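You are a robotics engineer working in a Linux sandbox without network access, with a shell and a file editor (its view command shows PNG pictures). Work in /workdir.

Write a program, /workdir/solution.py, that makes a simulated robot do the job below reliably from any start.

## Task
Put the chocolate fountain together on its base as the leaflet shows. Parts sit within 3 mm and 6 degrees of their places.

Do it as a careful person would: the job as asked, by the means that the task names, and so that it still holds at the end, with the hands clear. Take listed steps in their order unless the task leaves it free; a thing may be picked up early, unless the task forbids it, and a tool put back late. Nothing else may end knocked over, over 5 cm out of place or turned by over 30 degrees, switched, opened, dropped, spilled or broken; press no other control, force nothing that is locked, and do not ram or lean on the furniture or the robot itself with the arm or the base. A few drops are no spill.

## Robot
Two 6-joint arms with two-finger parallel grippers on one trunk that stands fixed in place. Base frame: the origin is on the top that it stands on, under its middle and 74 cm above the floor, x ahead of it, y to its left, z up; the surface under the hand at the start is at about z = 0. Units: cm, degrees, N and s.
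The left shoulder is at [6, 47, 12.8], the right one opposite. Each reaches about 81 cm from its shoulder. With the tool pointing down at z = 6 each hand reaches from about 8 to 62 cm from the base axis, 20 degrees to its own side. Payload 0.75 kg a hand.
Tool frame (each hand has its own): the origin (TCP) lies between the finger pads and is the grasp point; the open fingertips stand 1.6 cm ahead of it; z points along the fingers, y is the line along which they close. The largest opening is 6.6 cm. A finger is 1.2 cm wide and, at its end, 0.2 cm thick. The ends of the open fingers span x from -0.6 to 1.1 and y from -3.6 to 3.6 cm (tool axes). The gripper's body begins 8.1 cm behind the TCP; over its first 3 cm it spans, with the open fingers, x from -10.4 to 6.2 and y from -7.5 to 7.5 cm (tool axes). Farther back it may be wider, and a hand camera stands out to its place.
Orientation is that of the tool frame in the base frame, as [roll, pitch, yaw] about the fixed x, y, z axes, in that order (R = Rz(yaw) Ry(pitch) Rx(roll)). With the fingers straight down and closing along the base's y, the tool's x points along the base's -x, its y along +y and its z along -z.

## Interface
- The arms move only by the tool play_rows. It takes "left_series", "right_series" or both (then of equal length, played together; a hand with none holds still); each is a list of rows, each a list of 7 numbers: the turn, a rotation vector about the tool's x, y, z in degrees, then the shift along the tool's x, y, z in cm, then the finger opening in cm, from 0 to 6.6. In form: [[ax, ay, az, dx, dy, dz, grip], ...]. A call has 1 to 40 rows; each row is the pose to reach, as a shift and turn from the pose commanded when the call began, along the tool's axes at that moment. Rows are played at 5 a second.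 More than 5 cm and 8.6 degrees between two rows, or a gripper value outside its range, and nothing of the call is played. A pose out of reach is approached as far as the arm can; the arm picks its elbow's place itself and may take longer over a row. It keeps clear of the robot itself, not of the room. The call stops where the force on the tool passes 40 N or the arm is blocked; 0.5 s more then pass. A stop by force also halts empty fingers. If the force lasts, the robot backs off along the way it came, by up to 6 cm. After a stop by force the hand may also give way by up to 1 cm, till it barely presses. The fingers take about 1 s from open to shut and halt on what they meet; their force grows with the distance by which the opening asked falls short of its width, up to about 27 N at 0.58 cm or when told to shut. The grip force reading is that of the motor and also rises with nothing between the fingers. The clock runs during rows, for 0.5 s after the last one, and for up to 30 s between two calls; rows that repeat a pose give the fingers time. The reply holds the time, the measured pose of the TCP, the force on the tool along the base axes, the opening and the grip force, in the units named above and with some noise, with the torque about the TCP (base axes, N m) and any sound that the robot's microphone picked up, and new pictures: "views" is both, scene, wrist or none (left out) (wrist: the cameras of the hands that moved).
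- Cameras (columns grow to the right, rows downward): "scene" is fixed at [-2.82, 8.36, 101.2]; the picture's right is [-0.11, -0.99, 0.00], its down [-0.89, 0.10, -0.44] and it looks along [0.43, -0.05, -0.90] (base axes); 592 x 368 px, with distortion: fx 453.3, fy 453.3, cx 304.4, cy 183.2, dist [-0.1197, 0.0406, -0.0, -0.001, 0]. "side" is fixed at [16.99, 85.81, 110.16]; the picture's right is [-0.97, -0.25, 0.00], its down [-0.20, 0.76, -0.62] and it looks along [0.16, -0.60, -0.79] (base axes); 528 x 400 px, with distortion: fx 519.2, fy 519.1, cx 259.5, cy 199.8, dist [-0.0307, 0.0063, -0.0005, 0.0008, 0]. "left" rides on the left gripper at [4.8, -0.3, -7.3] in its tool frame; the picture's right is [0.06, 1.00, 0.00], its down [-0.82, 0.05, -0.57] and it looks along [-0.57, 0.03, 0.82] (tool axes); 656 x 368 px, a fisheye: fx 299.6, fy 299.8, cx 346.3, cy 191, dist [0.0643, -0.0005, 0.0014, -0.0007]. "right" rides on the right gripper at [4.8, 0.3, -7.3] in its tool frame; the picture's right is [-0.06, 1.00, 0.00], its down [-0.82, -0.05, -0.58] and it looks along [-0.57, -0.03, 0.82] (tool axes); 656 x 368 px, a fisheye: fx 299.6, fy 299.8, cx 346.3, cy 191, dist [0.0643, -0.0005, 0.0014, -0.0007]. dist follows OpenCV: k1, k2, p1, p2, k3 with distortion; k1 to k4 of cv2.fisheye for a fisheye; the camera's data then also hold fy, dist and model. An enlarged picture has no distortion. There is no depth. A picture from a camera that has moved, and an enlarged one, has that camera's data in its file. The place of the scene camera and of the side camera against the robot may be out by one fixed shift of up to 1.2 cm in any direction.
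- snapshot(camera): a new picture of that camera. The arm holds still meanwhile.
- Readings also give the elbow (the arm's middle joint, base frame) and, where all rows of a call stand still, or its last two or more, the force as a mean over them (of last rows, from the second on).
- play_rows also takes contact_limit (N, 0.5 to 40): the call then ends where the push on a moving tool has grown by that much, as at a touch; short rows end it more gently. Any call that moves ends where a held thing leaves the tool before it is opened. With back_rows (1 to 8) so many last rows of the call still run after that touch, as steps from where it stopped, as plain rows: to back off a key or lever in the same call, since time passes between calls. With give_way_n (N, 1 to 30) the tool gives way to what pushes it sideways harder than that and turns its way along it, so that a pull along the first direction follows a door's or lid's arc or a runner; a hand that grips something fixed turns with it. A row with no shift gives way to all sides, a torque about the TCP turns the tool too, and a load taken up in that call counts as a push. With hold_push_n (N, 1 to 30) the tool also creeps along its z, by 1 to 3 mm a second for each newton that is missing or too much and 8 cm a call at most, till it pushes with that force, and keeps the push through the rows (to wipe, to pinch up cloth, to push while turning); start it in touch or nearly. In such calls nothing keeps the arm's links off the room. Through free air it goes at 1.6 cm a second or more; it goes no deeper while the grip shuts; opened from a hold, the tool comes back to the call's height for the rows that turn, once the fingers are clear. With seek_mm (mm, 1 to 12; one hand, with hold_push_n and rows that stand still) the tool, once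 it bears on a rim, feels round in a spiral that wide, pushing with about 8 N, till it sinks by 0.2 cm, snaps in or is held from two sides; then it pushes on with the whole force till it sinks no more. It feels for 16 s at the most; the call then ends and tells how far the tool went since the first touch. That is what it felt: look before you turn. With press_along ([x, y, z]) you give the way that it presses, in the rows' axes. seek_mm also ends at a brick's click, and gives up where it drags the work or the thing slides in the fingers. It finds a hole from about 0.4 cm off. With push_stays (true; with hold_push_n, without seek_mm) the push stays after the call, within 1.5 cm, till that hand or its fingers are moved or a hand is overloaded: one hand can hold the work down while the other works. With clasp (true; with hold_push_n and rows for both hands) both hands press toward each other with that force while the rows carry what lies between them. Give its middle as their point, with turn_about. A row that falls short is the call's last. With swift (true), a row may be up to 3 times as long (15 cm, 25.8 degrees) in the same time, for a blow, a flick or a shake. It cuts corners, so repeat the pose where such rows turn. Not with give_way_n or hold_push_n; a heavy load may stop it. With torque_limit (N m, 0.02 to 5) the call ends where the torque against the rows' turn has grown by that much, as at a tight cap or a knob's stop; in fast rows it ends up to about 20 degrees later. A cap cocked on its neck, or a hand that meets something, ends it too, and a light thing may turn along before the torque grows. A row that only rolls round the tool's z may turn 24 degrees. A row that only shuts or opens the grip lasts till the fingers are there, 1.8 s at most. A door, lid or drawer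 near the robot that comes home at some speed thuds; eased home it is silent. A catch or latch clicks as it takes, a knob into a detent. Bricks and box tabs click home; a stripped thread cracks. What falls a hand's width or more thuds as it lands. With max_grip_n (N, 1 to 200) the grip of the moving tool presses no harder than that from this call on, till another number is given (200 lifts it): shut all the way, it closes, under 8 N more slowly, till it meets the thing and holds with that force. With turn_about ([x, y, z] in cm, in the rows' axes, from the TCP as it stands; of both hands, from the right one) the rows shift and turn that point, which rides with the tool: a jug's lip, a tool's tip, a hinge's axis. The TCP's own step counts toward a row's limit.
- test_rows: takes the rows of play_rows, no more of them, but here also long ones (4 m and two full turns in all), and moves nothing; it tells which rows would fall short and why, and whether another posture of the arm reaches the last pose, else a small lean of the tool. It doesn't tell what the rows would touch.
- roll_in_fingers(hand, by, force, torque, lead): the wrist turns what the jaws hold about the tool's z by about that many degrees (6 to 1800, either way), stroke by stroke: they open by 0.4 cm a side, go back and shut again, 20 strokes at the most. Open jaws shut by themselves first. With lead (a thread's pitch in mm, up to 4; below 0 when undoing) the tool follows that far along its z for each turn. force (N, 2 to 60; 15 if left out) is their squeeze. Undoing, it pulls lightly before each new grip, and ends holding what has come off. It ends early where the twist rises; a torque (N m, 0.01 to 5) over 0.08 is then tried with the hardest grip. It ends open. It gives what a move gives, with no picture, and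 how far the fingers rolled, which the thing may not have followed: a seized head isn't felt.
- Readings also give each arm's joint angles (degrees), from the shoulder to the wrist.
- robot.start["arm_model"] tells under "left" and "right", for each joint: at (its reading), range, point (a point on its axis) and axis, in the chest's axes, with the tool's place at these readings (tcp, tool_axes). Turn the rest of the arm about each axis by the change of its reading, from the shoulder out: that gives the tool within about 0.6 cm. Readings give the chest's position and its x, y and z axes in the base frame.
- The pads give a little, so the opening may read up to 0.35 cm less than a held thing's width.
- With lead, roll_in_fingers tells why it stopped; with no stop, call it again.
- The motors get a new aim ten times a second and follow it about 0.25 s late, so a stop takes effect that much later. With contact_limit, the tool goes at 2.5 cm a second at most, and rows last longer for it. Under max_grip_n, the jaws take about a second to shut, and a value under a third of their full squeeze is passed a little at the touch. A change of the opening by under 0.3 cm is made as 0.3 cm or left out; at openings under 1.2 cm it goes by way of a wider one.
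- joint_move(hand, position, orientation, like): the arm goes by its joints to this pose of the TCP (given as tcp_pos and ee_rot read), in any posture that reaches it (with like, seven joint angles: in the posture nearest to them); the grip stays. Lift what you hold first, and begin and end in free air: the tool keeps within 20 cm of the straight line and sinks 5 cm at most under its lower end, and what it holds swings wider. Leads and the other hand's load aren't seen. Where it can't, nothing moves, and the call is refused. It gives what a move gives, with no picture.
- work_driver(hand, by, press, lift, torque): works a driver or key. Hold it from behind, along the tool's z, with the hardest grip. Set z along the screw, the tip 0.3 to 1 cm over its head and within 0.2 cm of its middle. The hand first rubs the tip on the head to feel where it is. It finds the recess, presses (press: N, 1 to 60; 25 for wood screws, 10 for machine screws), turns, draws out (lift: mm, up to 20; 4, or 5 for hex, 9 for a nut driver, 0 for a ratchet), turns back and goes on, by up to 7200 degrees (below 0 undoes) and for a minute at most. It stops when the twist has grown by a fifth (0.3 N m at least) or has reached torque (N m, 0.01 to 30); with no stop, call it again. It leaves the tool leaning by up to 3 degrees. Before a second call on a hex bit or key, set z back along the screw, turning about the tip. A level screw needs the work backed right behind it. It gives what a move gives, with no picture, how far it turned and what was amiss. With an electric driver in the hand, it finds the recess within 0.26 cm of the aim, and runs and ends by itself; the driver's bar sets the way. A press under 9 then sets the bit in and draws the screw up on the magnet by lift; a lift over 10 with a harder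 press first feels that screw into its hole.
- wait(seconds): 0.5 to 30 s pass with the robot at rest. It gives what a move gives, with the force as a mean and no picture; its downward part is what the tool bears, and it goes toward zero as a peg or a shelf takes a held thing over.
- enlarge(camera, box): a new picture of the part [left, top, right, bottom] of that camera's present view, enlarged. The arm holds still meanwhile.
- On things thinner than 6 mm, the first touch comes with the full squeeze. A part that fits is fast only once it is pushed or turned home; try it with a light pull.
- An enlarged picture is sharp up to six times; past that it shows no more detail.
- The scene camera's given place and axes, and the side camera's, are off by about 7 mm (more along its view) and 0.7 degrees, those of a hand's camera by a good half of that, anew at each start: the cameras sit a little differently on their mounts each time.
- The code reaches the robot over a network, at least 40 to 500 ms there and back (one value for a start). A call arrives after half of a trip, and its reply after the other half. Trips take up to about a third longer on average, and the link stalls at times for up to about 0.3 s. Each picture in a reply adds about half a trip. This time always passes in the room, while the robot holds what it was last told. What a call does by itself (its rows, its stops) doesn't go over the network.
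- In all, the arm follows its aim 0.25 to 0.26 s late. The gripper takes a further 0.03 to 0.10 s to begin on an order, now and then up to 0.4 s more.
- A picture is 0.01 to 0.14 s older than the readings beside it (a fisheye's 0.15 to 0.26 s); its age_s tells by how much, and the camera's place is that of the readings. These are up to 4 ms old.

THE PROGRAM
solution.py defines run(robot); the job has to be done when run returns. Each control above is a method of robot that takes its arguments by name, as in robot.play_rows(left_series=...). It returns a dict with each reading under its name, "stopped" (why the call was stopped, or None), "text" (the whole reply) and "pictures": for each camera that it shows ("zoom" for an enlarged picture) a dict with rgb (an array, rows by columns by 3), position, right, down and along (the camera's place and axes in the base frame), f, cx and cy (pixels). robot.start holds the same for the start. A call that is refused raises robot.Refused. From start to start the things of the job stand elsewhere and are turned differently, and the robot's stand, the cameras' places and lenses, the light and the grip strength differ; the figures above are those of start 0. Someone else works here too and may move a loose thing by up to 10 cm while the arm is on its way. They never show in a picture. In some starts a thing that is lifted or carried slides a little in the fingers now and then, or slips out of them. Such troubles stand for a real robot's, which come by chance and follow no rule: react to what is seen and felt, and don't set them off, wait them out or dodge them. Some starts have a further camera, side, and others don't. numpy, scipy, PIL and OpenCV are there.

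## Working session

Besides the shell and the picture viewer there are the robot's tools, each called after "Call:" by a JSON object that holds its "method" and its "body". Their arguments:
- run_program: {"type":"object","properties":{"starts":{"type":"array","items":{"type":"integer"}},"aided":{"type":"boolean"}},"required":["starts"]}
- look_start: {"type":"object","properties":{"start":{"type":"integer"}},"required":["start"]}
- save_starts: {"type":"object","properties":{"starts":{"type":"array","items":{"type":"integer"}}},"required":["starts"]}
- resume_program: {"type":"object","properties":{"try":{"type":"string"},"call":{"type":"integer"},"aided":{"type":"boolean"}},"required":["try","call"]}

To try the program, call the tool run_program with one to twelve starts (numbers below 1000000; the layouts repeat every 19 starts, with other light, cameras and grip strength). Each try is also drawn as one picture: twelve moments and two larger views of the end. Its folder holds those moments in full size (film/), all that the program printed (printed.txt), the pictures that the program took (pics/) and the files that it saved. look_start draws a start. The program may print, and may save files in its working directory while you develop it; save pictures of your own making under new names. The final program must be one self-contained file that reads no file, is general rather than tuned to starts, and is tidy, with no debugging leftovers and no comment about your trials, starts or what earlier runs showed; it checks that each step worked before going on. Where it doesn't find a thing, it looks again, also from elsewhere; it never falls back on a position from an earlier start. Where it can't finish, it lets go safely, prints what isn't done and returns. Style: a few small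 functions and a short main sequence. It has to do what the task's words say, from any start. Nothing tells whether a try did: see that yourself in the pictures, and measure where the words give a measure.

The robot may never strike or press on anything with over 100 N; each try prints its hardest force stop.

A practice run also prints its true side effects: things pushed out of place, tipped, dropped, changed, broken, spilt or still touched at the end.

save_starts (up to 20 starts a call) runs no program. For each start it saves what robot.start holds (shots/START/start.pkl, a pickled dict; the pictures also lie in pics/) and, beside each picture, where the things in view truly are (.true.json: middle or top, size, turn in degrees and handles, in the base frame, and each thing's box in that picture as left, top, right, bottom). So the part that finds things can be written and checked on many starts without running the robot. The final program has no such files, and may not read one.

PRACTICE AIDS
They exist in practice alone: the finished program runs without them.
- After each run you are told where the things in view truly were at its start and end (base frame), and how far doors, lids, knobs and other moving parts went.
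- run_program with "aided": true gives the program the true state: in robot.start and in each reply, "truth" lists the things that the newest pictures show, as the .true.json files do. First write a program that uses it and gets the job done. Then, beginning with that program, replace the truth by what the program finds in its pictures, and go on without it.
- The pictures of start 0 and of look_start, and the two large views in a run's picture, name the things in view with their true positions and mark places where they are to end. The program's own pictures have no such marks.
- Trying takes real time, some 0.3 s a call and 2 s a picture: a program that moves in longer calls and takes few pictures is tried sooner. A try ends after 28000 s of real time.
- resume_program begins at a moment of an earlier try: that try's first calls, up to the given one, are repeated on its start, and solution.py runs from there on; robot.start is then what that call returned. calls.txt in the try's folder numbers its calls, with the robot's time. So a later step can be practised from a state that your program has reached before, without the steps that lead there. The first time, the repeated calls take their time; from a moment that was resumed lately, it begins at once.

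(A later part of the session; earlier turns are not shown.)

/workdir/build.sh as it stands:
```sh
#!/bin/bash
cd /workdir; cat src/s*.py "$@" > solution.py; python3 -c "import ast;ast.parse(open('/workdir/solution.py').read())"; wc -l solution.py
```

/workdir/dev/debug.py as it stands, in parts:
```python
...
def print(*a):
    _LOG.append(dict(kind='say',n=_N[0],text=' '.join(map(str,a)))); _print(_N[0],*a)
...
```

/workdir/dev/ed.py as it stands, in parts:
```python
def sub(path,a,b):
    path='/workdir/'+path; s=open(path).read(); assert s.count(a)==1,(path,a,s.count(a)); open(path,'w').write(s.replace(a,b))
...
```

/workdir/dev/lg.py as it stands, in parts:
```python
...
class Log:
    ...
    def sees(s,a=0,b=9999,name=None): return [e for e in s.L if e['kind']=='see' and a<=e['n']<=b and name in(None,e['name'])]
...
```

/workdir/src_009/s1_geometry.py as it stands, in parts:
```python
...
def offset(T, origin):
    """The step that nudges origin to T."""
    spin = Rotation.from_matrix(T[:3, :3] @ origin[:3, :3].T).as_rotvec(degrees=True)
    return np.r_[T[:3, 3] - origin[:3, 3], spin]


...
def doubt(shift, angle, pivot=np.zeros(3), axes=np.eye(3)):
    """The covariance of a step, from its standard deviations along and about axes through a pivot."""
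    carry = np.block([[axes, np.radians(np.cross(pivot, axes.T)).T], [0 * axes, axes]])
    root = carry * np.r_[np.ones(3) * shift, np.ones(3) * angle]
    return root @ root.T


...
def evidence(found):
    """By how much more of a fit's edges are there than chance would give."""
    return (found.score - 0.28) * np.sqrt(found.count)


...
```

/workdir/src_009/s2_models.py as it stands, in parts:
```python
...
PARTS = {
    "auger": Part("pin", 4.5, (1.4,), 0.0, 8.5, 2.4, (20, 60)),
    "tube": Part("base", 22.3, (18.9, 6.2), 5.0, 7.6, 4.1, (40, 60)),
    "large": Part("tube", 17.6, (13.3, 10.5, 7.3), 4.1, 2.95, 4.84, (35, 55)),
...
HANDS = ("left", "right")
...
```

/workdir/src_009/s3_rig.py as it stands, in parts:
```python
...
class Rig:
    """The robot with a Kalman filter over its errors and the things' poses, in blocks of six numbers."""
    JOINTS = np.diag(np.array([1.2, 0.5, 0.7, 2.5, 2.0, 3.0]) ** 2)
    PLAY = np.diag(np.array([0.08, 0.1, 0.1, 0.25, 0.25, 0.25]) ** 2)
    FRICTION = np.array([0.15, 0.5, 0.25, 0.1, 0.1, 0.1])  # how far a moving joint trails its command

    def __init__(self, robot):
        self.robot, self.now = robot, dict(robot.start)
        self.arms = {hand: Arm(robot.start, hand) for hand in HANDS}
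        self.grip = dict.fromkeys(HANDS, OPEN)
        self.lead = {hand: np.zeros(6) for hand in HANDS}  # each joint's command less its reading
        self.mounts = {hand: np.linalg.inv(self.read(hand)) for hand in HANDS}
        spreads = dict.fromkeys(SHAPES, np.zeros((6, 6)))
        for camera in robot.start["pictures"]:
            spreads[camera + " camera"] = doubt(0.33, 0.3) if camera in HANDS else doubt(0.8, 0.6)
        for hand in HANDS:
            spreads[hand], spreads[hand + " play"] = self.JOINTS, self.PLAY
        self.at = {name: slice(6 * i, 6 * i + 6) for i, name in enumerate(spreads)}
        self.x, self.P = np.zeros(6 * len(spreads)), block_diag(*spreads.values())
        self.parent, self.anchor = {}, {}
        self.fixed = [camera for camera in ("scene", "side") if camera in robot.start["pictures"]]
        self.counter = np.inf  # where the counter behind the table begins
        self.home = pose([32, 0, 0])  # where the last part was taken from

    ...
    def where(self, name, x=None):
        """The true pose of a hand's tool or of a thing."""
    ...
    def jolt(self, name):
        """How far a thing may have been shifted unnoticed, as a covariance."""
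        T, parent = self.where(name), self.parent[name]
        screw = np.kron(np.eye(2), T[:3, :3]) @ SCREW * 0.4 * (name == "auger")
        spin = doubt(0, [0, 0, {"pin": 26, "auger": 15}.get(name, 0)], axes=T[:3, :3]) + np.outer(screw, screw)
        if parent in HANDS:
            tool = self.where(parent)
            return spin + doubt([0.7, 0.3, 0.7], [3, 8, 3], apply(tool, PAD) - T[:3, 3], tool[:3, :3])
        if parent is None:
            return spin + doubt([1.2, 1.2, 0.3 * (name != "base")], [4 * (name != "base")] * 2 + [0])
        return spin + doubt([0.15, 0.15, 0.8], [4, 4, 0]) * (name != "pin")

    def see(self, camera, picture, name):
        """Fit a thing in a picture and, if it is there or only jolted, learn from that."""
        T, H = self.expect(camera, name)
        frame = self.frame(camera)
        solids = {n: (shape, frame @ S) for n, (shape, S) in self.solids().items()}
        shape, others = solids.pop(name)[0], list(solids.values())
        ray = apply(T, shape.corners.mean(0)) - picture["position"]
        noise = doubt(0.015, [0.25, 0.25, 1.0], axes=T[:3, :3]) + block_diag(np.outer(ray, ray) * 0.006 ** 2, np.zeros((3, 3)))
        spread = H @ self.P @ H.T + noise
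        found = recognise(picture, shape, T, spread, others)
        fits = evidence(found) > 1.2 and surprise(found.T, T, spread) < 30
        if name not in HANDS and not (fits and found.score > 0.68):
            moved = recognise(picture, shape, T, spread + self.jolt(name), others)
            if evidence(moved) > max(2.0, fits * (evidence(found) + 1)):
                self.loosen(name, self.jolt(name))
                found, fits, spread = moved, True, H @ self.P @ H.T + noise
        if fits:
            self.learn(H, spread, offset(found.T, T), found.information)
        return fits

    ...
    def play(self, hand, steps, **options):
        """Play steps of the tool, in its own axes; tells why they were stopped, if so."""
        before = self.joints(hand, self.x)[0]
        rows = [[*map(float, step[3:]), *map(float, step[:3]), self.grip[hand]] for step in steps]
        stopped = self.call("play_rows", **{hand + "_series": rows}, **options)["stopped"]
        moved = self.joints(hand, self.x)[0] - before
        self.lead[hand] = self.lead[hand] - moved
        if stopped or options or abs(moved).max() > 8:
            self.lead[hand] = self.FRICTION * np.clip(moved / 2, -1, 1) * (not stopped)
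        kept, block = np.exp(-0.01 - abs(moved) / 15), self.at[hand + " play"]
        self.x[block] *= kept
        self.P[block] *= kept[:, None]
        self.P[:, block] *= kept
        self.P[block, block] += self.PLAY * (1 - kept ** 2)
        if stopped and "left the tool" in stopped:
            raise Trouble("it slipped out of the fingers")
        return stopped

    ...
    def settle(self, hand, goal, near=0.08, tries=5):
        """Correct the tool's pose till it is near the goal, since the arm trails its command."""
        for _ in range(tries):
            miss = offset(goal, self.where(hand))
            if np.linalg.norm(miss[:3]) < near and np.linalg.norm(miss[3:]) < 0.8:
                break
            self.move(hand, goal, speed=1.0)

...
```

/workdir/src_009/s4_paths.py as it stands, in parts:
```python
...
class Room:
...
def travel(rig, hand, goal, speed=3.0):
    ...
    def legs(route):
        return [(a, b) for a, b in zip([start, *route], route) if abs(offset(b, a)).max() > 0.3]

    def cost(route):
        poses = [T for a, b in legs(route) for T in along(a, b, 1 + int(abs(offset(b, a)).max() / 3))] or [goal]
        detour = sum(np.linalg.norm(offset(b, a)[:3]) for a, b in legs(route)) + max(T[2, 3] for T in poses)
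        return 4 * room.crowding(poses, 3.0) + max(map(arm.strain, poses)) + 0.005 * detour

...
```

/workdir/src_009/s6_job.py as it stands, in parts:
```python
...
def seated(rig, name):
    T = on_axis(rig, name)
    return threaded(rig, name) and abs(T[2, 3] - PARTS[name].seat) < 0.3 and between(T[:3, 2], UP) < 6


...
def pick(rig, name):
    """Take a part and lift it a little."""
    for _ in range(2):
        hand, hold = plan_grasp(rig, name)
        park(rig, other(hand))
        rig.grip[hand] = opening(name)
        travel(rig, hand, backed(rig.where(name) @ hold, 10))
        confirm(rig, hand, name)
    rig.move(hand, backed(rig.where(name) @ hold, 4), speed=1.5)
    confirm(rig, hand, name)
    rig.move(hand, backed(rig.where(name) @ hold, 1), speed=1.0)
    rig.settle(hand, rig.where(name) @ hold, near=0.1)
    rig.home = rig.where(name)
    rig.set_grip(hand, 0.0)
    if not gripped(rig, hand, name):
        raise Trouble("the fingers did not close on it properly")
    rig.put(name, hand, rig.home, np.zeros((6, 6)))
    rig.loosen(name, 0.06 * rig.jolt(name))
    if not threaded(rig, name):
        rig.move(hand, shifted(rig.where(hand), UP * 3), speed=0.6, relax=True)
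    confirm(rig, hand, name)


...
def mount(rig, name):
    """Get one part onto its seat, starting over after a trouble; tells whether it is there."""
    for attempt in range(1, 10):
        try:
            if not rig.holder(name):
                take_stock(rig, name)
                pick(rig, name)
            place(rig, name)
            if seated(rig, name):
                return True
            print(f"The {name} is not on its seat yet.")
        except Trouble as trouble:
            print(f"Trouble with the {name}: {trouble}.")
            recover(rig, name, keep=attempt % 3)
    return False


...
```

```bash
cd /workdir/dev && cat ed.py && python3 - <<'E'
from ed import *
sub(R,"FRICTION = np.array([0.15, 0.5, 0.25, 0.1, 0.1, 0.1])","FRICTION = np.array([0.15, 0.77, 0.34, 0.13, 0.13, 0.13])")
sub(R,"""        self.lead[hand] = self.lead[hand] - moved
        if stopped or options or abs(moved).max() > 8:
""","""        sliding = 0.7 * np.minimum(abs(moved) / 0.3, 1)
        self.lead[hand] = (1 - sliding) * (self.lead[hand] - moved) + sliding * np.sign(moved) * self.FRICTION
        if stopped or options or abs(moved).max() > 8:
""")
sub(R,"""        self.parent, self.anchor = {}, {}
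""","""        self.parent, self.anchor = {}, {}
        self.fast = {"pin", *HANDS}  # what can't shift on its parent
""")
sub(R,"""{"pin": 26, "auger": 15}.get(name, 0)]""","""15 * (name == "auger")]""")
sub(R,"""        return spin + doubt([0.15, 0.15, 0.8], [4, 4, 0]) * (name != "pin")""","""        return spin + doubt([0.15, 0.15, 0.8], [4, 4, 0])""")
sub(R,"""        if name not in HANDS and not (fits and found.score > 0.68):""","""        if name not in self.fast and not (fits and found.score > 0.68):""")
sub(R,"""            if evidence(moved) > max(2.0, fits * (evidence(found) + 1)):""","""            if evidence(moved) > max(2.3, fits * (evidence(found) + 1)) and moved.score > fits * (found.score + 0.05):""")
sub(J,"""            if seated(rig, name):
                return True""","""            if seated(rig, name):
                rig.fast.add(name)
                return True""")
sub(J,"rig.settle(hand, rig.where(name) @ hold, near=0.1)","rig.settle(hand, rig.where(name) @ hold, near=0.12, tries=8)")
sub(P,"""        detour = sum(np.linalg.norm(offset(b, a)[:3]) for a, b in legs(route)) + max(T[2, 3] for T in poses)
""","""        detour = sum(np.linalg.norm(offset(b, a)[:3]) for a, b in legs(route)) + 3 * max(T[2, 3] for T in poses)
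""")
sub(M,"""8.5, 2.4, (20, 60))""","""8.5, 2.4, (20, 75))""")
sub(M,"""7.6, 4.1, (40, 60))""","""7.6, 4.1, (40, 75))""")
E
python3 - <<'E'
import sys; sys.path.insert(0,'/workdir/dev')
import os; os.chdir('/workdir/dev')
from lg import *
for r in ('009_start0','009_start1','009_start3','009_start4','009_start5','009_start6'):
    g=Log(r)
    print(r,[(e['n'],e['name'],e['camera'],'%.2f>%.2f'%(e['scores'][0],e['scores'][1]),e['stack'].split('/')[-2]) for e in g.sees() if e['jolted']][:12])
    print('   pin',[(e['n'],e['ok'],'%.2f'%e['fit'][2],e['fit'][3],round(offset(e['fit'][0],e['T'])[5]),round(e['sd'][g.at['pin']][5],1)) for e in g.sees(name='pin')])
    print('   feel',[(e['n'],[n for n,p in e['parent'].items() if p in HANDS]) for e in g.L if e['kind']=='call' and 'seek_mm' in e['args']])
E
```

```text
def sub(path,a,b):
    path='/workdir/'+path; s=open(path).read(); assert s.count(a)==1,(path,a,s.count(a)); open(path,'w').write(s.replace(a,b))
def span(path,a,b,new):
    path='/workdir/'+path; s=open(path).read(); i=s.index(a); j=s.index(b,i+1) if b else len(s); open(path,'w').write(s[:i]+new+s[j:])
G,M,R,P,S,J='src/s1_geometry.py','src/s2_models.py','src/s3_rig.py','src/s4_paths.py','src/s5_search.py','src/s6_job.py'
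009_start0 [(356, 'tube', 'right', '0.48>0.60', 'look'), (394, 'small', 'scene', '0.05>0.85', 'take_stock')]
   pin [(54, np.True_, '0.59', 48, 2, np.float64(2.9)), (62, np.True_, '0.77', 45, 1, np.float64(2.0)), (85, np.True_, '0.70', 67, 1, np.float64(1.3)), (86, np.True_, '0.75', 64, -1, np.float64(1.0)), (93, np.True_, '0.55', 57, 0, np.float64(0.9)), (94, np.False_, '0.00', 0, 0, np.float64(0.9)), (100, np.False_, '0.14', 13, 0, np.float64(0.9)), (101, np.False_, '0.00', 0, 0, np.float64(0.9)), (107, np.False_, '0.00', 0, 0, np.float64(0.9)), (108, np.False_, '0.00', 0, 0, np.float64(0.9)), (112, np.False_, '0.00', 0, 0, np.float64(0.9)), (113, np.False_, '0.00', 0, 0, np.float64(0.9))]
   feel []
009_start1 [(158, 'tube', 'right', '0.69>0.71', 'look'), (410, 'tube', 'right', '0.51>0.62', 'look'), (548, 'tube', 'left', '0.47>0.50', 'look')]
   pin [(54, np.True_, '0.69', 87, 2, np.float64(1.8)), (62, np.True_, '0.78', 87, 1, np.float64(1.1)), (87, np.True_, '0.65', 63, 0, np.float64(0.9)), (88, np.True_, '0.73', 64, -1, np.float64(0.8)), (89, np.True_, '0.63', 63, 1, np.float64(0.8)), (90, np.True_, '0.71', 67, 0, np.float64(0.7)), (94, np.True_, '0.63', 59, 0, np.float64(0.7)), (95, np.False_, '0.43', 19, 0, np.float64(0.7)), (100, np.False_, '0.00', 0, 0, np.float64(0.7)), (101, np.False_, '0.00', 0, 0, np.float64(0.7)), (107, np.False_, '0.00', 0, 0, np.float64(0.7)), (108, np.False_, '0.00', 0, 0, np.float64(0.7)), (112, np.False_, '0.00', 0, 0, np.float64(0.7)), (113, np.False_, '0.00', 0, 0, np.float64(0.7))]
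   feel []
009_start3 []
   pin [(59, np.True_, '0.49', 48, 0, np.float64(3.7)), (67, np.True_, '0.62', 45, 0, np.float64(2.3)), (91, np.True_, '0.66', 75, 0, np.float64(1.3)), (92, np.True_, '0.53', 53, 0, np.float64(1.1)), (94, np.True_, '0.70', 75, 0, np.float64(0.9)), (95, np.True_, '0.60', 60, 0, np.float64(0.8)), (102, np.True_, '0.64', 75, 0, np.float64(0.7)), (103, np.False_, '0.00', 0, 0, np.float64(0.7)), (108, np.False_, '0.44', 18, 0, np.float64(0.7)), (109, np.False_, '0.00', 0, 0, np.float64(0.7)), (115, np.False_, '0.00', 0, 0, np.float64(0.7)), (116, np.False_, '0.00', 0, 0, np.float64(0.7)), (120, np.False_, '0.00', 0, 0, np.float64(0.7)), (121, np.False_, '0.00', 0, 0, np.float64(0.7))]
   feel []
009_start4 [(43, 'base', 'right', '0.65>0.70', 'calibrate'), (67, 'pin', 'left', '0.31>0.84', 'look'), (497, 'tube', 'left', '0.00>0.64', 'look'), (506, 'tube', 'left', '0.22>0.54', 'look'), (576, 'tube', 'right', '0.38>0.50', 'look'), (605, 'tube', 'right', '0.44>0.75', 'place'), (632, 'tube', 'right', '0.43>0.74', 'place'), (685, 'tube', 'right', '0.41>0.71', 'place')]
   pin [(35, np.True_, '0.66', 48, -4, np.float64(2.8)), (43, np.True_, '0.74', 45, 0, np.float64(2.0)), (66, np.True_, '0.74', 63, 1, np.float64(1.3)), (67, True, '0.84', 49, 0, np.float64(1.7)), (70, np.True_, '0.72', 63, 0, np.float64(1.2)), (71, np.True_, '0.81', 64, 0, np.float64(1.0)), (72, np.True_, '0.75', 63, 0, np.float64(0.9)), (73, np.True_, '0.80', 64, 0, np.float64(0.8)), (79, np.True_, '0.71', 54, 0, np.float64(0.7)), (80, np.False_, '0.00', 0, 0, np.float64(0.7)), (85, np.False_, '0.61', 12, 0, np.float64(0.7)), (86, np.False_, '0.00', 0, 0, np.float64(0.7)), (92, np.False_, '0.00', 0, 0, np.float64(0.7)), (93, np.False_, '0.00', 0, 0, np.float64(0.7)), (97, np.False_, '0.00',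 0, 0, np.float64(0.7)), (98, np.False_, '0.00', 0, 0, np.float64(0.7))]
   feel [(171, ['tube'])]
009_start5 [(221, 'base', 'right', '0.67>0.88', 'look'), (250, 'large', 'right', '0.60>0.62', 'look'), (297, 'base', 'left', '0.41>0.75', 'look')]
   pin [(35, np.True_, '0.63', 48, 1, np.float64(3.0)), (44, np.True_, '0.73', 45, 0, np.float64(2.1)), (65, np.True_, '0.67', 63, 1, np.float64(1.4)), (66, np.True_, '0.77', 64, -1, np.float64(1.1)), (70, np.True_, '0.58', 63, 0, np.float64(0.9)), (71, np.True_, '0.75', 67, 0, np.float64(0.8)), (76, np.True_, '0.47', 56, 0, np.float64(0.8)), (77, np.True_, '0.59', 21, 0, np.float64(0.8)), (82, np.False_, '0.00', 0, 0, np.float64(0.8)), (83, np.False_, '0.00', 0, 0, np.float64(0.8)), (89, np.False_, '0.00', 0, 0, np.float64(0.8)), (90, np.False_, '0.00', 0, 0, np.float64(0.7)), (94, np.False_, '0.00', 0, 0, np.float64(0.7)), (95, np.False_, '0.00', 0, 0, np.float64(0.7))]
   feel []
009_start6 [(479, 'tube', 'left', '0.56>0.76', 'look')]
   pin [(36, np.True_, '0.50', 48, -15, np.float64(4.4)), (44, np.True_, '0.61', 87, -3, np.float64(1.4)), (68, np.True_, '0.68', 67, 0, np.float64(1.2)), (69, np.True_, '0.75', 64, 0, np.float64(1.0)), (75, np.True_, '0.62', 54, 0, np.float64(0.9)), (76, np.True_, '0.69', 21, 0, np.float64(0.8)), (81, np.False_, '0.22', 15, 0, np.float64(0.8)), (82, np.False_, '0.00', 0, 0, np.float64(0.8)), (87, np.False_, '0.00', 0, 0, np.float64(0.8)), (88, np.False_, '0.00', 0, 0, np.float64(0.8)), (92, np.False_, '0.00', 0, 0, np.float64(0.8)), (93, np.False_, '0.00', 0, 0, np.float64(0.8))]
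   feel []
```

```bash
cd /workdir/dev && python3 lg.py 009_start0 355 357 see | cut -c1-150; python3 lg.py 009_start1 409 411 see | cut -c1-150;python3 lg.py 009_start6 478 480 see | cut -c1-150; python3 lg.py 009_start5 220 222 see | cut -c1-150; python3 lg.py 009_start5 296 298 see | cut -c1-150
```

```text
355  see left  medium ok  0.74 n341  m1   d[-0.03 -0.11 -0.07][0.0 -0.0 -0.0] err[-0.04 -0.21 0.08] tilt 0.3/0
355  see left  tube   ok (0.57) 0.58 n186  m1   d[-0.00 -0.00 -0.01][-0.2 0.0 0.0] err[-0.10 -0.20 0.08] tilt 0.4/0
355  see left  base   ok  0.71 n96   m1   d[0.01 0.09 0.12][-0.0 -0.1 -0.0] err[-0.17 -0.20 0.06] tilt 0.2/0
356  see right medium ok  0.68 n215  m1   d[0.01 -0.01 -0.06][-0.1 -0.0 0.0] err[-0.04 -0.23 0.05] tilt 0.3/0
356  see right tube   JOLT(0.48) 0.60 n85   m1   d[-0.06 -0.15 -0.06][-0.8 0.5 0.0] err[-0.07 -0.22 0.02] tilt 1.0/0
356  see right base   ok  0.86 n45   m1   d[-0.02 -0.05 0.07][-0.0 -0.0 0.0] err[-0.17 -0.20 0.06] tilt 0.2/0
409  see left  medium ok  0.75 n351  m0   d[-0.03 -0.07 -0.09][-0.2 0.1 -0.0] err[-0.68 -0.35 0.15] tilt 0.1/0
409  see left  tube   ok (0.59) 0.58 n210  m1   d[0.04 0.07 0.08][-0.2 0.1 -0.0] err[-0.70 -0.31 0.14] tilt 0.3/0
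409  see left  base   ok  0.82 n74   m1   d[0.06 0.10 0.18][0.0 -0.0 0.0] err[-0.61 -0.27 0.13] tilt 0.3/0
410  see right medium ok (0.63) 0.64 n237  m2   d[0.02 0.02 -0.07][-0.0 -0.0 -0.0] err[-0.69 -0.37 0.13] tilt 0.1/0
410  see right tube   JOLT(0.51) 0.62 n104  m1   d[-0.05 -0.17 -0.04][-0.9 0.4 -0.0] err[-0.68 -0.33 0.11] tilt 0.7/0
410  see right base   ok  0.78 n60   m1   d[-0.03 -0.05 0.08][-0.0 -0.1 0.0] err[-0.62 -0.27 0.13] tilt 0.3/0
478  see right crown  ok (0.62) 0.62 n620  m1   d[0.02 0.07 0.02][0.3 -0.1 -0.0] err[-0.25 0.09 0.04] tilt 0.3/0
478  see right tube   NO (0.26) 0.42 n32   m1   d[-0.02 -0.03 0.04][0.2 -0.1 -0.0] err[-0.31 -0.00 0.15] tilt 0.2/0
478  see right base   ok  0.87 n39   m1   d[-0.04 -0.04 0.11][-0.0 -0.0 -0.0] err[-0.25 -0.02 0.14] tilt 0.1/0
479  see left  crown  ok (0.60) 0.58 n590  m1   d[-0.02 -0.03 0.01][-0.4 0.3 0.0] err[-0.25 0.09 0.04] tilt 0.3/0
479  see left  tube   JOLT(0.56) 0.76 n29   m0   d[0.07 -0.01 0.11][-0.7 0.1 -0.0] err[-0.23 0.08 0.26] tilt 0.9/0
479  see left  base   NO  0.00 n0    m0   d[0.00 0.00 0.00][0.0 0.0 0.0] err[-0.25 -0.02 0.14] tilt 0.1/0
221  see right large  ok  0.75 n347  m0   d[-0.00 0.10 -0.01][0.0 -0.0 0.0] err[-0.12 -0.11 0.02] tilt 0.2/0
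221  see right tube   ok (0.68) 0.66 n220  m2   d[0.01 0.10 -0.09][0.0 0.0 -0.0] err[-0.05 -0.19 0.04] tilt 0.0/0
221  see right base   JOLT(0.67) 0.88 n158  m1   d[0.08 -0.23 0.09][-0.0 -0.1 0.0] err[-0.04 -0.31 0.03] tilt 0.1/0
222  see left  large  ok (0.56) 0.57 n254  m1   d[-0.00 -0.00 -0.06][-0.0 -0.1 -0.0] err[-0.13 -0.11 0.03] tilt 0.3/0
222  see left  tube   NO (0.34) 0.00 n0    m0   d[0.00 0.00 0.00][0.0 0.0 0.0] err[0.03 -0.32 0.04] tilt 0.0/0
222  see left  base   ok (0.69) 0.67 n54   m4   d[-0.11 0.21 0.11][0.1 -0.0 0.1] err[-0.05 -0.26 0.03] tilt 0.1/0
297  see left  medium ok (0.59) 0.59 n408  m3   d[0.15 -0.37 0.05][-0.4 -0.0 0.0] err[0.05 -0.16 -0.04] tilt 0.5/0
297  see left  tube   ok (0.50) 0.47 n203  m1   d[0.03 0.02 0.05][-0.1 0.1 0.1] err[0.08 -0.12 0.06] tilt 0.0/0
297  see left  base   JOLT(0.41) 0.75 n77   m0   d[0.09 -0.12 0.03][-0.0 -0.0 -0.0] err[0.11 -0.25 0.03] tilt 0.1/0
298  see right medium ok (0.61) 0.61 n279  m11  d[0.28 0.10 -0.00][0.7 -0.2 0.0] err[-0.03 -0.01 -0.04] tilt 0.3/0
298  see right tube   ok (0.65) 0.56 n54   m5   d[-0.14 0.07 -0.03][-0.0 -0.0 -0.1] err[0.13 -0.21 0.04] tilt 0.1/0
298  see right base   ok  0.80 n39   m1   d[0.02 -0.05 0.03][-0.0 -0.0 0.0] err[0.08 -0.20 0.02] tilt 0.1/0
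```

```bash
cd /workdir/dev && python3 - <<'E'
from ed import *
sub(R,"""        self.fast = {"pin", *HANDS}  # what can't shift on its parent""","""        self.fast = set(HANDS)  # what can't shift on its parent""")
sub(R,"""15 * (name == "auger")]""","""{"pin": 26, "auger": 15}.get(name, 0)]""")
sub(R,"""        return spin + doubt([0.15, 0.15, 0.8], [4, 4, 0])""","""        return spin + doubt([0.15, 0.15, 0.8], [4, 4, 0]) * (name != "pin")""")
E
cd /workdir && ./build.sh dev/debug.py && cd dev && python3 fake.py 7 | cut -c1-200
```

```text
1293 solution.py
7 413 cal dq15 lim26 elb63 j555 | aug L20 dq8 lim26 elb66 j557 | tub R60 dq9 lim26 elb45 j529 | lar L35 dq14 lim26 elb62 j534 | med R45 dq17 lim25 elb48 j537 | sma R50 dq13 lim22 elb51 j534 | gui L40 
19.794265747070312
```

Call:
{"method": "run_program", "body": {"starts": [2,7,8,9,10,11,12,13,14,15,16,18], "aided": true}}

```text
start 2: the program ran to its end; ended at 819 s after 479 calls; force stops 0; side effects: none; picture: runs/010_start2/film.png
truly, at the start (base frame, cm): chocolate fountain base middle [34.5, 9.9, 4.9], turned -88.0 degrees; fountain auger middle [39.0, 25.0, 8.9], turned -88.0 degrees; fountain tube middle [41.6, -5.7, 8.5], turned 105.0 degrees; large fountain tier middle [40.5, 37.0, 2.6], turned -15.0 degrees; medium fountain tier middle [28.8, -18.3, 2.6], turned -88.0 degrees; small fountain tier middle [46.2, -23.1, 2.6], turned -22.0 degrees; auger guide middle [33.3, 23.3, 1.9], turned -120.0 degrees; fountain crown middle [22.8, 25.9, 2.8], turned 27.0 degrees; blue parts board middle [33.5, 9.8, 1.2], turned -88.0 degrees; fountain leaflet middle [67.2, 19.4, 28.6], turned -84.0 degrees; waffle iron cord middle [68.0, -27.0, 16.9]; waffle iron lid middle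 [72.0, -9.9, 24.2], turned to -0.0 degrees (shut 0.0, open 100.0); waffle iron middle [72.0, -11.6, 18.9], turned 180.0 degrees; waffle iron plug middle [69.0, -32.3, 24.3], turned 180.0 degrees
truly, at the end (base frame, cm): chocolate fountain base middle [34.5, 9.9, 4.9], turned -88.0 degrees; fountain auger middle [34.5, 9.9, 13.9], turned -87.0 degrees; fountain tube middle [34.5, 9.8, 13.5], turned 115.0 degrees; large fountain tier middle [34.5, 9.8, 11.7], turned -34.0 degrees; medium fountain tier middle [34.5, 9.7, 14.9], turned -88.0 degrees; small fountain tier middle [34.5, 9.8, 18.1], turned 64.0 degrees; auger guide middle [34.5, 9.8, 21.3], turned -120.0 degrees; fountain crown middle [34.5, 9.8, 21.4], turned 27.0 degrees
truly, parts that move: waffle iron lid turns from 0 (shut) to 100 (open) degrees: -0 at the start, -0 to -0 on the way, -0 at the end; waffle iron dial turns from 0 (shut) to 90 (open) degrees: 0 at the start, 0 to 0 on the way, 0 at the end; top baking drawer slides from 0 (shut) to 392 (open) mm: 0 at the start, 0 to 0 on the way, 0 at the end
479 The fountain is assembled.
479 calls 479 pics 193 cpu 167 clock 819.4

start 7: the program ran to its end; ended at 1011 s after 554 calls; force stops 0; side effects: none; picture: runs/010_start7/film.png
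truly, at the start (base frame, cm): chocolate fountain base middle [35.2, 9.7, 4.9], turned 100.0 degrees; fountain auger middle [43.1, 22.9, 8.9], turned -91.0 degrees; fountain tube middle [50.8, -5.5, 8.4], turned -41.0 degrees; large fountain tier middle [35.9, 38.9, 2.6], turned 6.0 degrees; medium fountain tier middle [28.9, -25.9, 2.6], turned -24.0 degrees; small fountain tier middle [43.8, -27.2, 2.6], turned 28.0 degrees; auger guide middle [49.0, 28.9, 1.9], turned -141.0 degrees; fountain crown middle [26.9, -10.1, 2.8], turned -165.0 degrees; blue parts board middle [36.9, 8.0, 1.2], turned -91.0 degrees; fountain leaflet middle [65.4, 20.8, 28.6], turned -96.0 degrees; waffle iron lid middle [72.0, -9.9, 24.2], turned to -0.0 degrees (shut 0.0, open 100.0); waffle iron cord middle [68.0, -27.0, 16.9]; waffle iron middle [72.0, -11.6, 18.9], turned 180.0 degrees; waffle iron plug middle [69.0, -32.3, 24.3], turned 180.0 degrees; bread at home book middle [65.6, -26.6, -3.5], turned 0.0 degrees
truly, at the end (base frame, cm): chocolate fountain base middle [35.3, 9.7, 4.9], turned 100.0 degrees; fountain auger middle [35.3, 9.7, 13.9], turned -80.0 degrees; fountain tube middle [35.2, 9.7, 13.5], turned 54.0 degrees; large fountain tier middle [35.2, 9.8, 11.7], turned -13.0 degrees; medium fountain tier middle [35.2, 9.7, 14.9], turned 25.0 degrees; small fountain tier middle [35.3, 9.7, 18.1], turned 102.0 degrees; auger guide middle [35.3, 9.7, 21.3], turned -145.0 degrees; fountain crown middle [35.2, 9.7, 21.4], turned -167.0 degrees
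truly, parts that move: waffle iron lid turns from 0 (shut) to 100 (open) degrees: -0 at the start, -0 to -0 on the way, -0 at the end; waffle iron dial turns from 0 (shut) to 90 (open) degrees: 0 at the start, 0 to 0 on the way, 0 at the end; top baking drawer slides from 0 (shut) to 392 (open) mm: 0 at the start, 0 to 0 on the way, 0 at the end
289 Trouble with the medium: it slipped out of the fingers.
554 The fountain is assembled.
554 calls 554 pics 228 cpu 169 clock 1010.5

start 8: the program did not end by itself; ended at 27 s after 26 calls; force stops 0; side effects: none; picture: runs/010_start8/film.png
truly, at the start (base frame, cm): chocolate fountain base middle [36.0, 0.0, 4.9], turned -88.0 degrees; fountain auger middle [40.4, 15.2, 8.9], turned -88.0 degrees; fountain tube middle [47.1, -15.9, 8.5], turned 136.0 degrees; large fountain tier middle [38.7, 29.4, 2.6], turned -137.0 degrees; medium fountain tier middle [30.3, -30.8, 2.6], turned 172.0 degrees; small fountain tier middle [42.3, -26.4, 2.6], turned 78.0 degrees; auger guide middle [33.2, 15.1, 1.9], turned -110.0 degrees; fountain crown middle [25.6, -17.0, 2.8], turned -172.0 degrees; blue parts board middle [35.0, 0.0, 1.2], turned -88.0 degrees; fountain leaflet middle [63.4, 18.6, 28.6], turned -92.0 degrees; waffle iron cord middle [68.0, -32.0, 16.9]; waffle iron lid middle [72.0, -14.9, 24.2], turned to -0.0 degrees (shut 0.0, open 100.0); waffle iron plug middle [69.0, -37.3, 24.3], turned 180.0 degrees; waffle iron middle [72.0, -16.6, 18.9], turned 180.0 degrees
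truly, at the end (base frame, cm): chocolate fountain base middle [36.0, 0.0, 4.9], turned -88.0 degrees; fountain auger middle [40.4, 15.2, 8.9], turned -88.0 degrees; fountain tube middle [47.1, -15.9, 8.5], turned 136.0 degrees; large fountain tier middle [38.7, 29.4, 2.6], turned -137.0 degrees; medium fountain tier middle [30.3, -30.8, 2.6], turned 172.0 degrees; small fountain tier middle [42.3, -26.4, 2.6], turned 78.0 degrees; auger guide middle [33.2, 15.1, 1.9], turned -110.0 degrees; fountain crown middle [25.6, -17.0, 2.8], turned -172.0 degrees
truly, parts that move: waffle iron lid turns from 0 (shut) to 100 (open) degrees: -0 at the start, -0 to -0 on the way, -0 at the end

start 9: the program ran to its end; ended at 640 s after 268 calls; force stops 9, the hardest at 50 N; side effects: none; picture: runs/010_start9/film.png
truly, at the start (base frame, cm): chocolate fountain base middle [40.2, 5.5, 4.9], turned -176.0 degrees; fountain auger middle [41.9, 23.8, 8.9], turned -90.0 degrees; fountain tube middle [46.1, -8.4, 8.5], turned 115.0 degrees; large fountain tier middle [33.5, 43.6, 2.6], turned 8.0 degrees; medium fountain tier middle [30.5, -19.2, 2.6], turned -90.0 degrees; small fountain tier middle [44.7, -18.1, 2.6], turned -161.0 degrees; auger guide middle [35.9, 18.2, 1.9], turned 125.0 degrees; fountain crown middle [25.0, -8.0, 2.8], turned 107.0 degrees; blue parts board middle [36.0, 8.8, 1.2], turned -90.0 degrees; fountain leaflet middle [67.3, 18.9, 28.6], turned -87.0 degrees; waffle iron cord middle [68.0, -27.0, 16.9]; waffle iron lid middle [72.0, -9.9, 24.2], turned to -0.0 degrees (shut 0.0, open 100.0); waffle iron middle [72.0, -11.6, 18.9], turned 180.0 degrees; waffle iron plug middle [69.0, -32.3, 24.3], turned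 180.0 degrees; soups book middle [59.7, -26.4, -4.2], turned 0.0 degrees
truly, at the end (base frame, cm): chocolate fountain base middle [40.2, 5.5, 4.9], turned -176.0 degrees; fountain auger middle [40.2, 5.5, 13.9], turned -179.0 degrees; fountain tube middle [46.1, -8.4, 8.5], turned 115.0 degrees; large fountain tier middle [33.5, 43.6, 2.6], turned 8.0 degrees; medium fountain tier middle [30.5, -19.2, 2.6], turned -90.0 degrees; small fountain tier middle [44.7, -18.1, 2.6], turned -161.0 degrees; auger guide middle [35.9, 18.2, 1.9], turned 125.0 degrees; fountain crown middle [25.0, -8.0, 2.8], turned 107.0 degrees
truly, parts that move: waffle iron lid turns from 0 (shut) to 100 (open) degrees: -0 at the start, -0 to -0 on the way, -0 at the end; top baking drawer slides from 0 (shut) to 392 (open) mm: 0 at the start, 0 to 0 on the way, 0 at the end
148 Trouble with the tube: the arm met something.
163 Trouble with the tube: the arm met something.
178 Trouble with the tube: the arm met something.
193 Trouble with the tube: the arm met something.
208 Trouble with the tube: the arm met something.
221 Trouble with the tube: the arm met something.
237 Trouble with the tube: the arm met something.
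252 Trouble with the tube: the arm met something.
267 Trouble with the tube: the arm met something.
268 Not put on: tube, large, medium, small, guide, crown
268 calls 268 pics 172 cpu 166 clock 639.4

start 10: the program ran to its end; ended at 777 s after 458 calls; force stops 0; side effects: none; picture: runs/010_start10/film.png
truly, at the start (base frame, cm): chocolate fountain base middle [37.5, 7.7, 4.9], turned -90.0 degrees; fountain auger middle [42.6, 22.7, 8.9], turned -90.0 degrees; fountain tube middle [44.0, -13.4, 8.5], turned -53.0 degrees; large fountain tier middle [28.0, 38.8, 2.6], turned -114.0 degrees; medium fountain tier middle [29.6, -22.9, 2.6], turned -73.0 degrees; small fountain tier middle [41.5, -27.0, 2.6], turned -90.0 degrees; auger guide middle [50.7, 8.5, 1.4], turned -81.0 degrees; fountain crown middle [21.7, -6.6, 2.3], turned -124.0 degrees; blue parts board middle [36.5, 7.7, 1.2], turned -90.0 degrees; fountain leaflet middle [64.6, 23.5, 28.6], turned -85.0 degrees; waffle iron cord middle [68.0, -27.0, 16.9]; waffle iron plug middle [69.0, -32.3, 24.3], turned 180.0 degrees; waffle iron lid middle [72.0, -9.9, 24.2], turned to -0.0 degrees (shut 0.0, open 100.0); waffle iron middle [72.0, -11.6, 18.9], turned 180.0 degrees
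truly, at the end (base frame, cm): chocolate fountain base middle [37.5, 7.7, 4.9], turned -90.0 degrees; fountain auger middle [37.5, 7.7, 13.9], turned 177.0 degrees; fountain tube middle [37.6, 7.8, 13.5], turned 58.0 degrees; large fountain tier middle [37.6, 7.8, 11.7], turned -129.0 degrees; medium fountain tier middle [37.5, 7.7, 14.9], turned -29.0 degrees; small fountain tier middle [37.6, 7.8, 18.1], turned -16.0 degrees; auger guide middle [50.7, 8.5, 1.4], turned -80.0 degrees; fountain crown middle [21.7, -6.6, 2.3], turned -124.0 degrees
truly, parts that move: waffle iron lid turns from 0 (shut) to 100 (open) degrees: -0 at the start, -0 to -0 on the way, -0 at the end; waffle iron dial turns from 0 (shut) to 90 (open) degrees: 0 at the start, 0 to 0 on the way, 0 at the end; top baking drawer slides from 0 (shut) to 392 (open) mm: 0 at the start, 0 to 0 on the way, 0 at the end
434 Trouble with the guide: no hand can get at it.
437 Trouble with the guide: no hand can get at it.
440 Trouble with the guide: no hand can get at it.
443 Trouble with the guide: no hand can get at it.
446 Trouble with the guide: no hand can get at it.
449 Trouble with the guide: no hand can get at it.
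452 Trouble with the guide: no hand can get at it.
455 Trouble with the guide: no hand can get at it.
458 Trouble with the guide: no hand can get at it.
458 Not put on: guide, crown
458 calls 458 pics 221 cpu 189 clock 760.4

start 11: the program ran to its end; ended at 688 s after 427 calls; force stops 0; side effects: none; picture: runs/010_start11/film.png
truly, at the start (base frame, cm): chocolate fountain base middle [29.6, 6.0, 4.9], turned -79.0 degrees; fountain auger middle [37.8, 20.5, 8.9], turned -91.0 degrees; fountain tube middle [33.9, -10.6, 8.5], turned -118.0 degrees; large fountain tier middle [19.0, 33.9, 2.6], turned -167.0 degrees; medium fountain tier middle [25.6, -28.1, 2.6], turned -96.0 degrees; small fountain tier middle [42.7, -32.2, 2.3], turned -59.0 degrees; auger guide middle [46.0, 25.3, 1.4], turned -75.0 degrees; fountain crown middle [26.0, -9.4, 2.8], turned -91.0 degrees; blue parts board middle [31.6, 5.5, 1.2], turned -91.0 degrees; fountain leaflet middle [61.9, 16.2, 28.6], turned -89.0 degrees; waffle iron lid middle [67.0, -14.9, 24.2], turned to -0.0 degrees (shut 0.0, open 100.0); waffle iron middle [67.0, -16.6, 18.9], turned 180.0 degrees; waffle iron cord middle [63.0, -32.0, 16.9]; waffle iron plug middle [64.0, -37.3, 24.3], turned 180.0 degrees; waffle iron dial middle [72.8, -6.3, 18.9], turned to 0.0 degrees (shut 0.0, open 90.0)
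truly, at the end (base frame, cm): chocolate fountain base middle [29.6, 6.0, 4.9], turned -79.0 degrees; fountain auger middle [29.7, 6.0, 13.9], turned -79.0 degrees; fountain tube middle [29.7, 5.9, 13.5], turned -118.0 degrees; large fountain tier middle [19.0, 33.9, 2.6], turned -167.0 degrees; medium fountain tier middle [25.6, -28.1, 2.6], turned -96.0 degrees; small fountain tier middle [42.7, -32.2, 2.3], turned -59.0 degrees; auger guide middle [46.0, 25.3, 1.4], turned -76.0 degrees; fountain crown middle [26.0, -9.4, 2.8], turned -91.0 degrees; blue parts board middle [31.6, 5.5, 1.2], turned -91.0 degrees
truly, parts that move: waffle iron lid turns from 0 (shut) to 100 (open) degrees: -0 at the start, -0 to -0 on the way, -0 at the end; waffle iron dial turns from 0 (shut) to 90 (open) degrees: 0 at the start, 0 to 0 on the way, 0 at the end; top baking drawer slides from 0 (shut) to 392 (open) mm: 0 at the start, 0 to 0 on the way, 0 at the end
223 Trouble with the large: the fingers did not close on it properly.
248 Trouble with the large: the fingers did not close on it properly.
273 Trouble with the large: the fingers did not close on it properly.
298 Trouble with the large: the fingers did not close on it properly.
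323 Trouble with the large: the fingers did not close on it properly.
348 Trouble with the large: the fingers did not close on it properly.
373 Trouble with the large: the fingers did not close on it properly.
398 Trouble with the large: the fingers did not close on it properly.
424 Trouble with the large: the fingers did not close on it properly.
427 Not put on: large, medium, small, guide, crown
427 calls 427 pics 184 cpu 139 clock 688.1

start 12: the program ran to its end; ended at 846 s after 514 calls; force stops 0; side effects: none; picture: runs/010_start12/film.png
truly, at the start (base frame, cm): chocolate fountain base middle [35.3, 14.2, 4.9], turned -87.0 degrees; fountain auger middle [39.5, 29.5, 8.9], turned -87.0 degrees; fountain tube middle [43.6, -4.0, 8.5], turned 90.0 degrees; large fountain tier middle [33.3, 39.6, 2.6], turned -16.0 degrees; medium fountain tier middle [29.6, -19.7, 2.6], turned 87.0 degrees; small fountain tier middle [45.2, -22.0, 2.6], turned 64.0 degrees; auger guide middle [34.7, 27.3, 1.9], turned 22.0 degrees; fountain crown middle [29.1, -6.6, 2.8], turned -93.0 degrees; blue parts board middle [34.3, 14.2, 1.2], turned -87.0 degrees; fountain leaflet middle [66.3, 19.9, 28.6], turned -90.0 degrees; waffle iron lid middle [72.0, -9.9, 24.2], turned to -0.0 degrees (shut 0.0, open 100.0); waffle iron cord middle [68.0, -27.0, 16.9]; waffle iron middle [72.0, -11.6, 18.9], turned 180.0 degrees; waffle iron plug middle [69.0, -32.3, 24.3], turned 180.0 degrees
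truly, at the end (base frame, cm): chocolate fountain base middle [35.3, 14.2, 4.9], turned -87.0 degrees; fountain auger middle [35.3, 14.2, 13.9], turned -87.0 degrees; fountain tube middle [35.3, 14.2, 13.5], turned 114.0 degrees; large fountain tier middle [35.3, 14.2, 11.7], turned -27.0 degrees; medium fountain tier middle [35.3, 14.2, 14.9], turned 75.0 degrees; small fountain tier middle [35.3, 14.2, 18.1], turned 155.0 degrees; auger guide middle [35.3, 14.2, 21.3], turned 27.0 degrees; fountain crown middle [35.3, 14.2, 21.4], turned -93.0 degrees
truly, parts that move: waffle iron lid turns from 0 (shut) to 100 (open) degrees: -0 at the start, -0 to -0 on the way, -0 at the end; top baking drawer slides from 0 (shut) to 392 (open) mm: 0 at the start, 0 to 0 on the way, 0 at the end; waffle iron dial turns from 0 (shut) to 90 (open) degrees: 0 at the start, 0 to 0 on the way, 0 at the end
286 Trouble with the medium: the arm met something.
514 The fountain is assembled.
514 calls 514 pics 200 cpu 167 clock 845.8

start 13: the program ran to its end; ended at 946 s after 487 calls; force stops 0; side effects: none; picture: runs/010_start13/film.png
truly, at the start (base frame, cm): chocolate fountain base middle [31.2, 5.2, 4.9], turned -89.0 degrees; fountain auger middle [36.0, 20.2, 8.9], turned -89.0 degrees; fountain tube middle [37.7, -12.1, 8.5], turned -165.0 degrees; large fountain tier middle [35.2, 34.9, 2.6], turned -148.0 degrees; medium fountain tier middle [24.5, -20.1, 2.6], turned 172.0 degrees; small fountain tier middle [40.1, -26.4, 2.6], turned -14.0 degrees; auger guide middle [42.2, 19.3, 1.9], turned -52.0 degrees; fountain crown middle [24.9, -9.9, 2.8], turned -89.0 degrees; blue parts board middle [30.2, 5.2, 1.2], turned -89.0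 degrees; fountain leaflet middle [60.1, 21.0, 28.6], turned -86.0 degrees; waffle iron cord middle [63.0, -27.0, 16.9]; waffle iron plug middle [64.0, -32.3, 24.3], turned 180.0 degrees; waffle iron lid middle [67.0, -9.9, 24.2], turned to -0.0 degrees (shut 0.0, open 100.0); waffle iron middle [67.0, -11.6, 18.9], turned 180.0 degrees; waffle iron dial middle [72.8, -1.3, 18.9], turned to 0.0 degrees (shut 0.0, open 90.0)
truly, at the end (base frame, cm): chocolate fountain base middle [31.2, 5.2, 4.9], turned -89.0 degrees; fountain auger middle [31.3, 5.2, 13.9], turned -180.0 degrees; fountain tube middle [31.3, 5.2, 13.5], turned -87.0 degrees; large fountain tier middle [31.3, 5.2, 11.7], turned -165.0 degrees; medium fountain tier middle [31.3, 5.2, 14.9], turned -140.0 degrees; small fountain tier middle [31.3, 5.2, 18.1], turned 61.0 degrees; auger guide middle [31.3, 5.2, 21.3], turned -48.0 degrees; fountain crown middle [31.3, 5.3, 21.4], turned -44.0 degrees
truly, parts that move: waffle iron lid turns from 0 (shut) to 100 (open) degrees: -0 at the start, -0 to -0 on the way, -0 at the end; waffle iron dial turns from 0 (shut) to 90 (open) degrees: 0 at the start, 0 to 0 on the way, 0 at the end; top baking drawer slides from 0 (shut) to 392 (open) mm: 0 at the start, 0 to 0 on the way, 0 at the end; second baking drawer slides from 0 (shut) to 392 (open) mm: 0 at the start, 0 to 0 on the way, 0 at the end
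487 The fountain is assembled.
487 calls 487 pics 197 cpu 167 clock 945.4

start 14: the program did not end by itself; ended at 27 s after 26 calls; force stops 0; side effects: none; picture: runs/010_start14/film.png
truly, at the start (base frame, cm): chocolate fountain base middle [33.2, 0.6, 4.9], turned -89.0 degrees; fountain auger middle [38.0, 15.7, 8.9], turned -89.0 degrees; fountain tube middle [28.1, -16.7, 8.5], turned -120.0 degrees; large fountain tier middle [20.3, 32.0, 2.6], turned 130.0 degrees; medium fountain tier middle [25.1, -32.5, 2.6], turned 173.0 degrees; small fountain tier middle [37.7, -27.5, 2.6], turned -89.0 degrees; auger guide middle [32.7, 19.2, 1.9], turned 166.0 degrees; fountain crown middle [19.5, -14.1, 2.8], turned -142.0 degrees; blue parts board middle [32.2, 0.6, 1.2], turned -89.0 degrees; waffle iron cord middle [63.0, -32.0, 16.9]; waffle iron plug middle [64.0, -37.3, 24.3], turned 180.0 degrees; fountain leaflet middle [60.5, 17.2, 28.6], turned -86.0 degrees; waffle iron lid middle [67.0, -14.8, 24.2], turned to -0.0 degrees (shut 0.0, open 100.0); waffle iron middle [67.0, -16.5, 18.9], turned 180.0 degrees; waffle iron dial middle [72.8, -6.3, 18.9], turned to 0.0 degrees (shut 0.0, open 90.0)
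truly, at the end (base frame, cm): chocolate fountain base middle [33.2, 0.6, 4.9], turned -89.0 degrees; fountain auger middle [38.0, 15.7, 8.9], turned -89.0 degrees; fountain tube middle [28.1, -16.7, 8.5], turned -120.0 degrees; large fountain tier middle [20.3, 32.0, 2.6], turned 130.0 degrees; medium fountain tier middle [25.1, -32.5, 2.6], turned 173.0 degrees; small fountain tier middle [37.7, -27.5, 2.6], turned -89.0 degrees; auger guide middle [32.7, 19.2, 1.9], turned 166.0 degrees; fountain crown middle [19.5, -14.1, 2.8], turned -142.0 degrees; waffle iron plug middle [64.0, -37.3, 24.3], turned 180.0 degrees
truly, parts that move: waffle iron lid turns from 0 (shut) to 100 (open) degrees: -0 at the start, -0 to -0 on the way, -0 at the end; waffle iron dial turns from 0 (shut) to 90 (open) degrees: 0 at the start, 0 to 0 on the way, 0 at the end

start 15: the simulator could not run this start; take another

start 16: the program did not end by itself; ended at 25 s after 26 calls; force stops 0; side effects: none; picture: runs/010_start16/film.png
truly, at the start (base frame, cm): chocolate fountain base middle [37.2, 8.2, 4.9], turned -92.0 degrees; fountain auger middle [42.7, 23.1, 8.9], turned -92.0 degrees; fountain tube middle [36.6, -6.4, 8.5], turned 144.0 degrees; large fountain tier middle [42.2, 40.0, 2.6], turned 114.0 degrees; medium fountain tier middle [28.5, -26.8, 2.6], turned 117.0 degrees; small fountain tier middle [43.3, -16.6, 2.6], turned -169.0 degrees; auger guide middle [31.2, 23.5, 1.9], turned -92.0 degrees; fountain crown middle [44.6, -29.9, 2.8], turned -90.0 degrees; blue parts board middle [36.2, 8.3, 1.2], turned -92.0 degrees; fountain leaflet middle [67.4, 20.4, 28.6], turned -92.0 degrees; waffle iron cord middle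 [68.0, -27.0, 16.9]; waffle iron plug middle [69.0, -32.3, 24.3], turned 180.0 degrees; waffle iron lid middle [72.0, -9.9, 24.2], turned to -0.0 degrees (shut 0.0, open 100.0); waffle iron middle [72.0, -11.6, 18.9], turned 180.0 degrees; bread at home book middle [65.6, -26.6, -3.5], turned 0.0 degrees
truly, at the end (base frame, cm): chocolate fountain base middle [37.2, 8.2, 4.9], turned -92.0 degrees; fountain auger middle [42.7, 23.1, 8.9], turned -92.0 degrees; fountain tube middle [36.6, -6.4, 8.5], turned 144.0 degrees; large fountain tier middle [42.2, 40.0, 2.6], turned 114.0 degrees; medium fountain tier middle [28.5, -26.8, 2.6], turned 117.0 degrees; small fountain tier middle [43.3, -16.6, 2.6], turned -169.0 degrees; auger guide middle [31.2, 23.5, 1.9], turned -92.0 degrees; fountain crown middle [44.6, -29.9, 2.8], turned -90.0 degrees
truly, parts that move: waffle iron lid turns from 0 (shut) to 100 (open) degrees: -0 at the start, -0 to -0 on the way, -0 at the end

start 18: the simulator could not run this start; take another
```

```bash
cd /workdir && ls runs/010_start8 runs/010_start8/pics | head -50 | tr '\n' ' '; echo; cat runs/010_start8/printed.txt | tail -5; tail -3 runs/010_start8/calls.txt; free -m; dmesg 2>/dev/null | tail -5; cat /sys/fs/cgroup/memory.max /sys/fs/cgroup/memory.peak /sys/fs/cgroup/memory.events 2>/dev/null; du -sh runs; df -h /workdir | tail -1
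```

```text
runs/010_start8: calls.txt film film.png pics printed.txt solution.py  runs/010_start8/pics: 000_left.json 000_left.png 000_right.json 000_right.png 000_scene.json 000_scene.png 000_side.json 000_side.png 004_zoom.json 004_zoom.png 005_zoom.json 005_zoom.png 006_zoom.json 006_zoom.png 007_zoom.json 007_zoom.png 008_zoom.json 008_zoom.png 009_zoom.json 009_zoom.png 010_zoom.json 010_zoom.png 011_zoom.json 011_zoom.png 012_zoom.json 012_zoom.png 013_zoom.json 013_zoom.png 014_zoom.json 014_zoom.png 015_zoom.json 015_zoom.png 016_zoom.json 016_zoom.png 017_zoom.json 017_zoom.png 019_zoom.json 019_zoom.png 020_zoom.json 020_zoom.png 021_zoom.json 
24 21.5 s enlarge
25 23.5 s enlarge
26 26.6 s enlarge
               total        used        free      shared  buff/cache   available
Mem:            3984         356        3490          13         366        3628
Swap:              0           0           0
2.9G	runs
/dev/vda        252G  5.7G   76G   7% /
```

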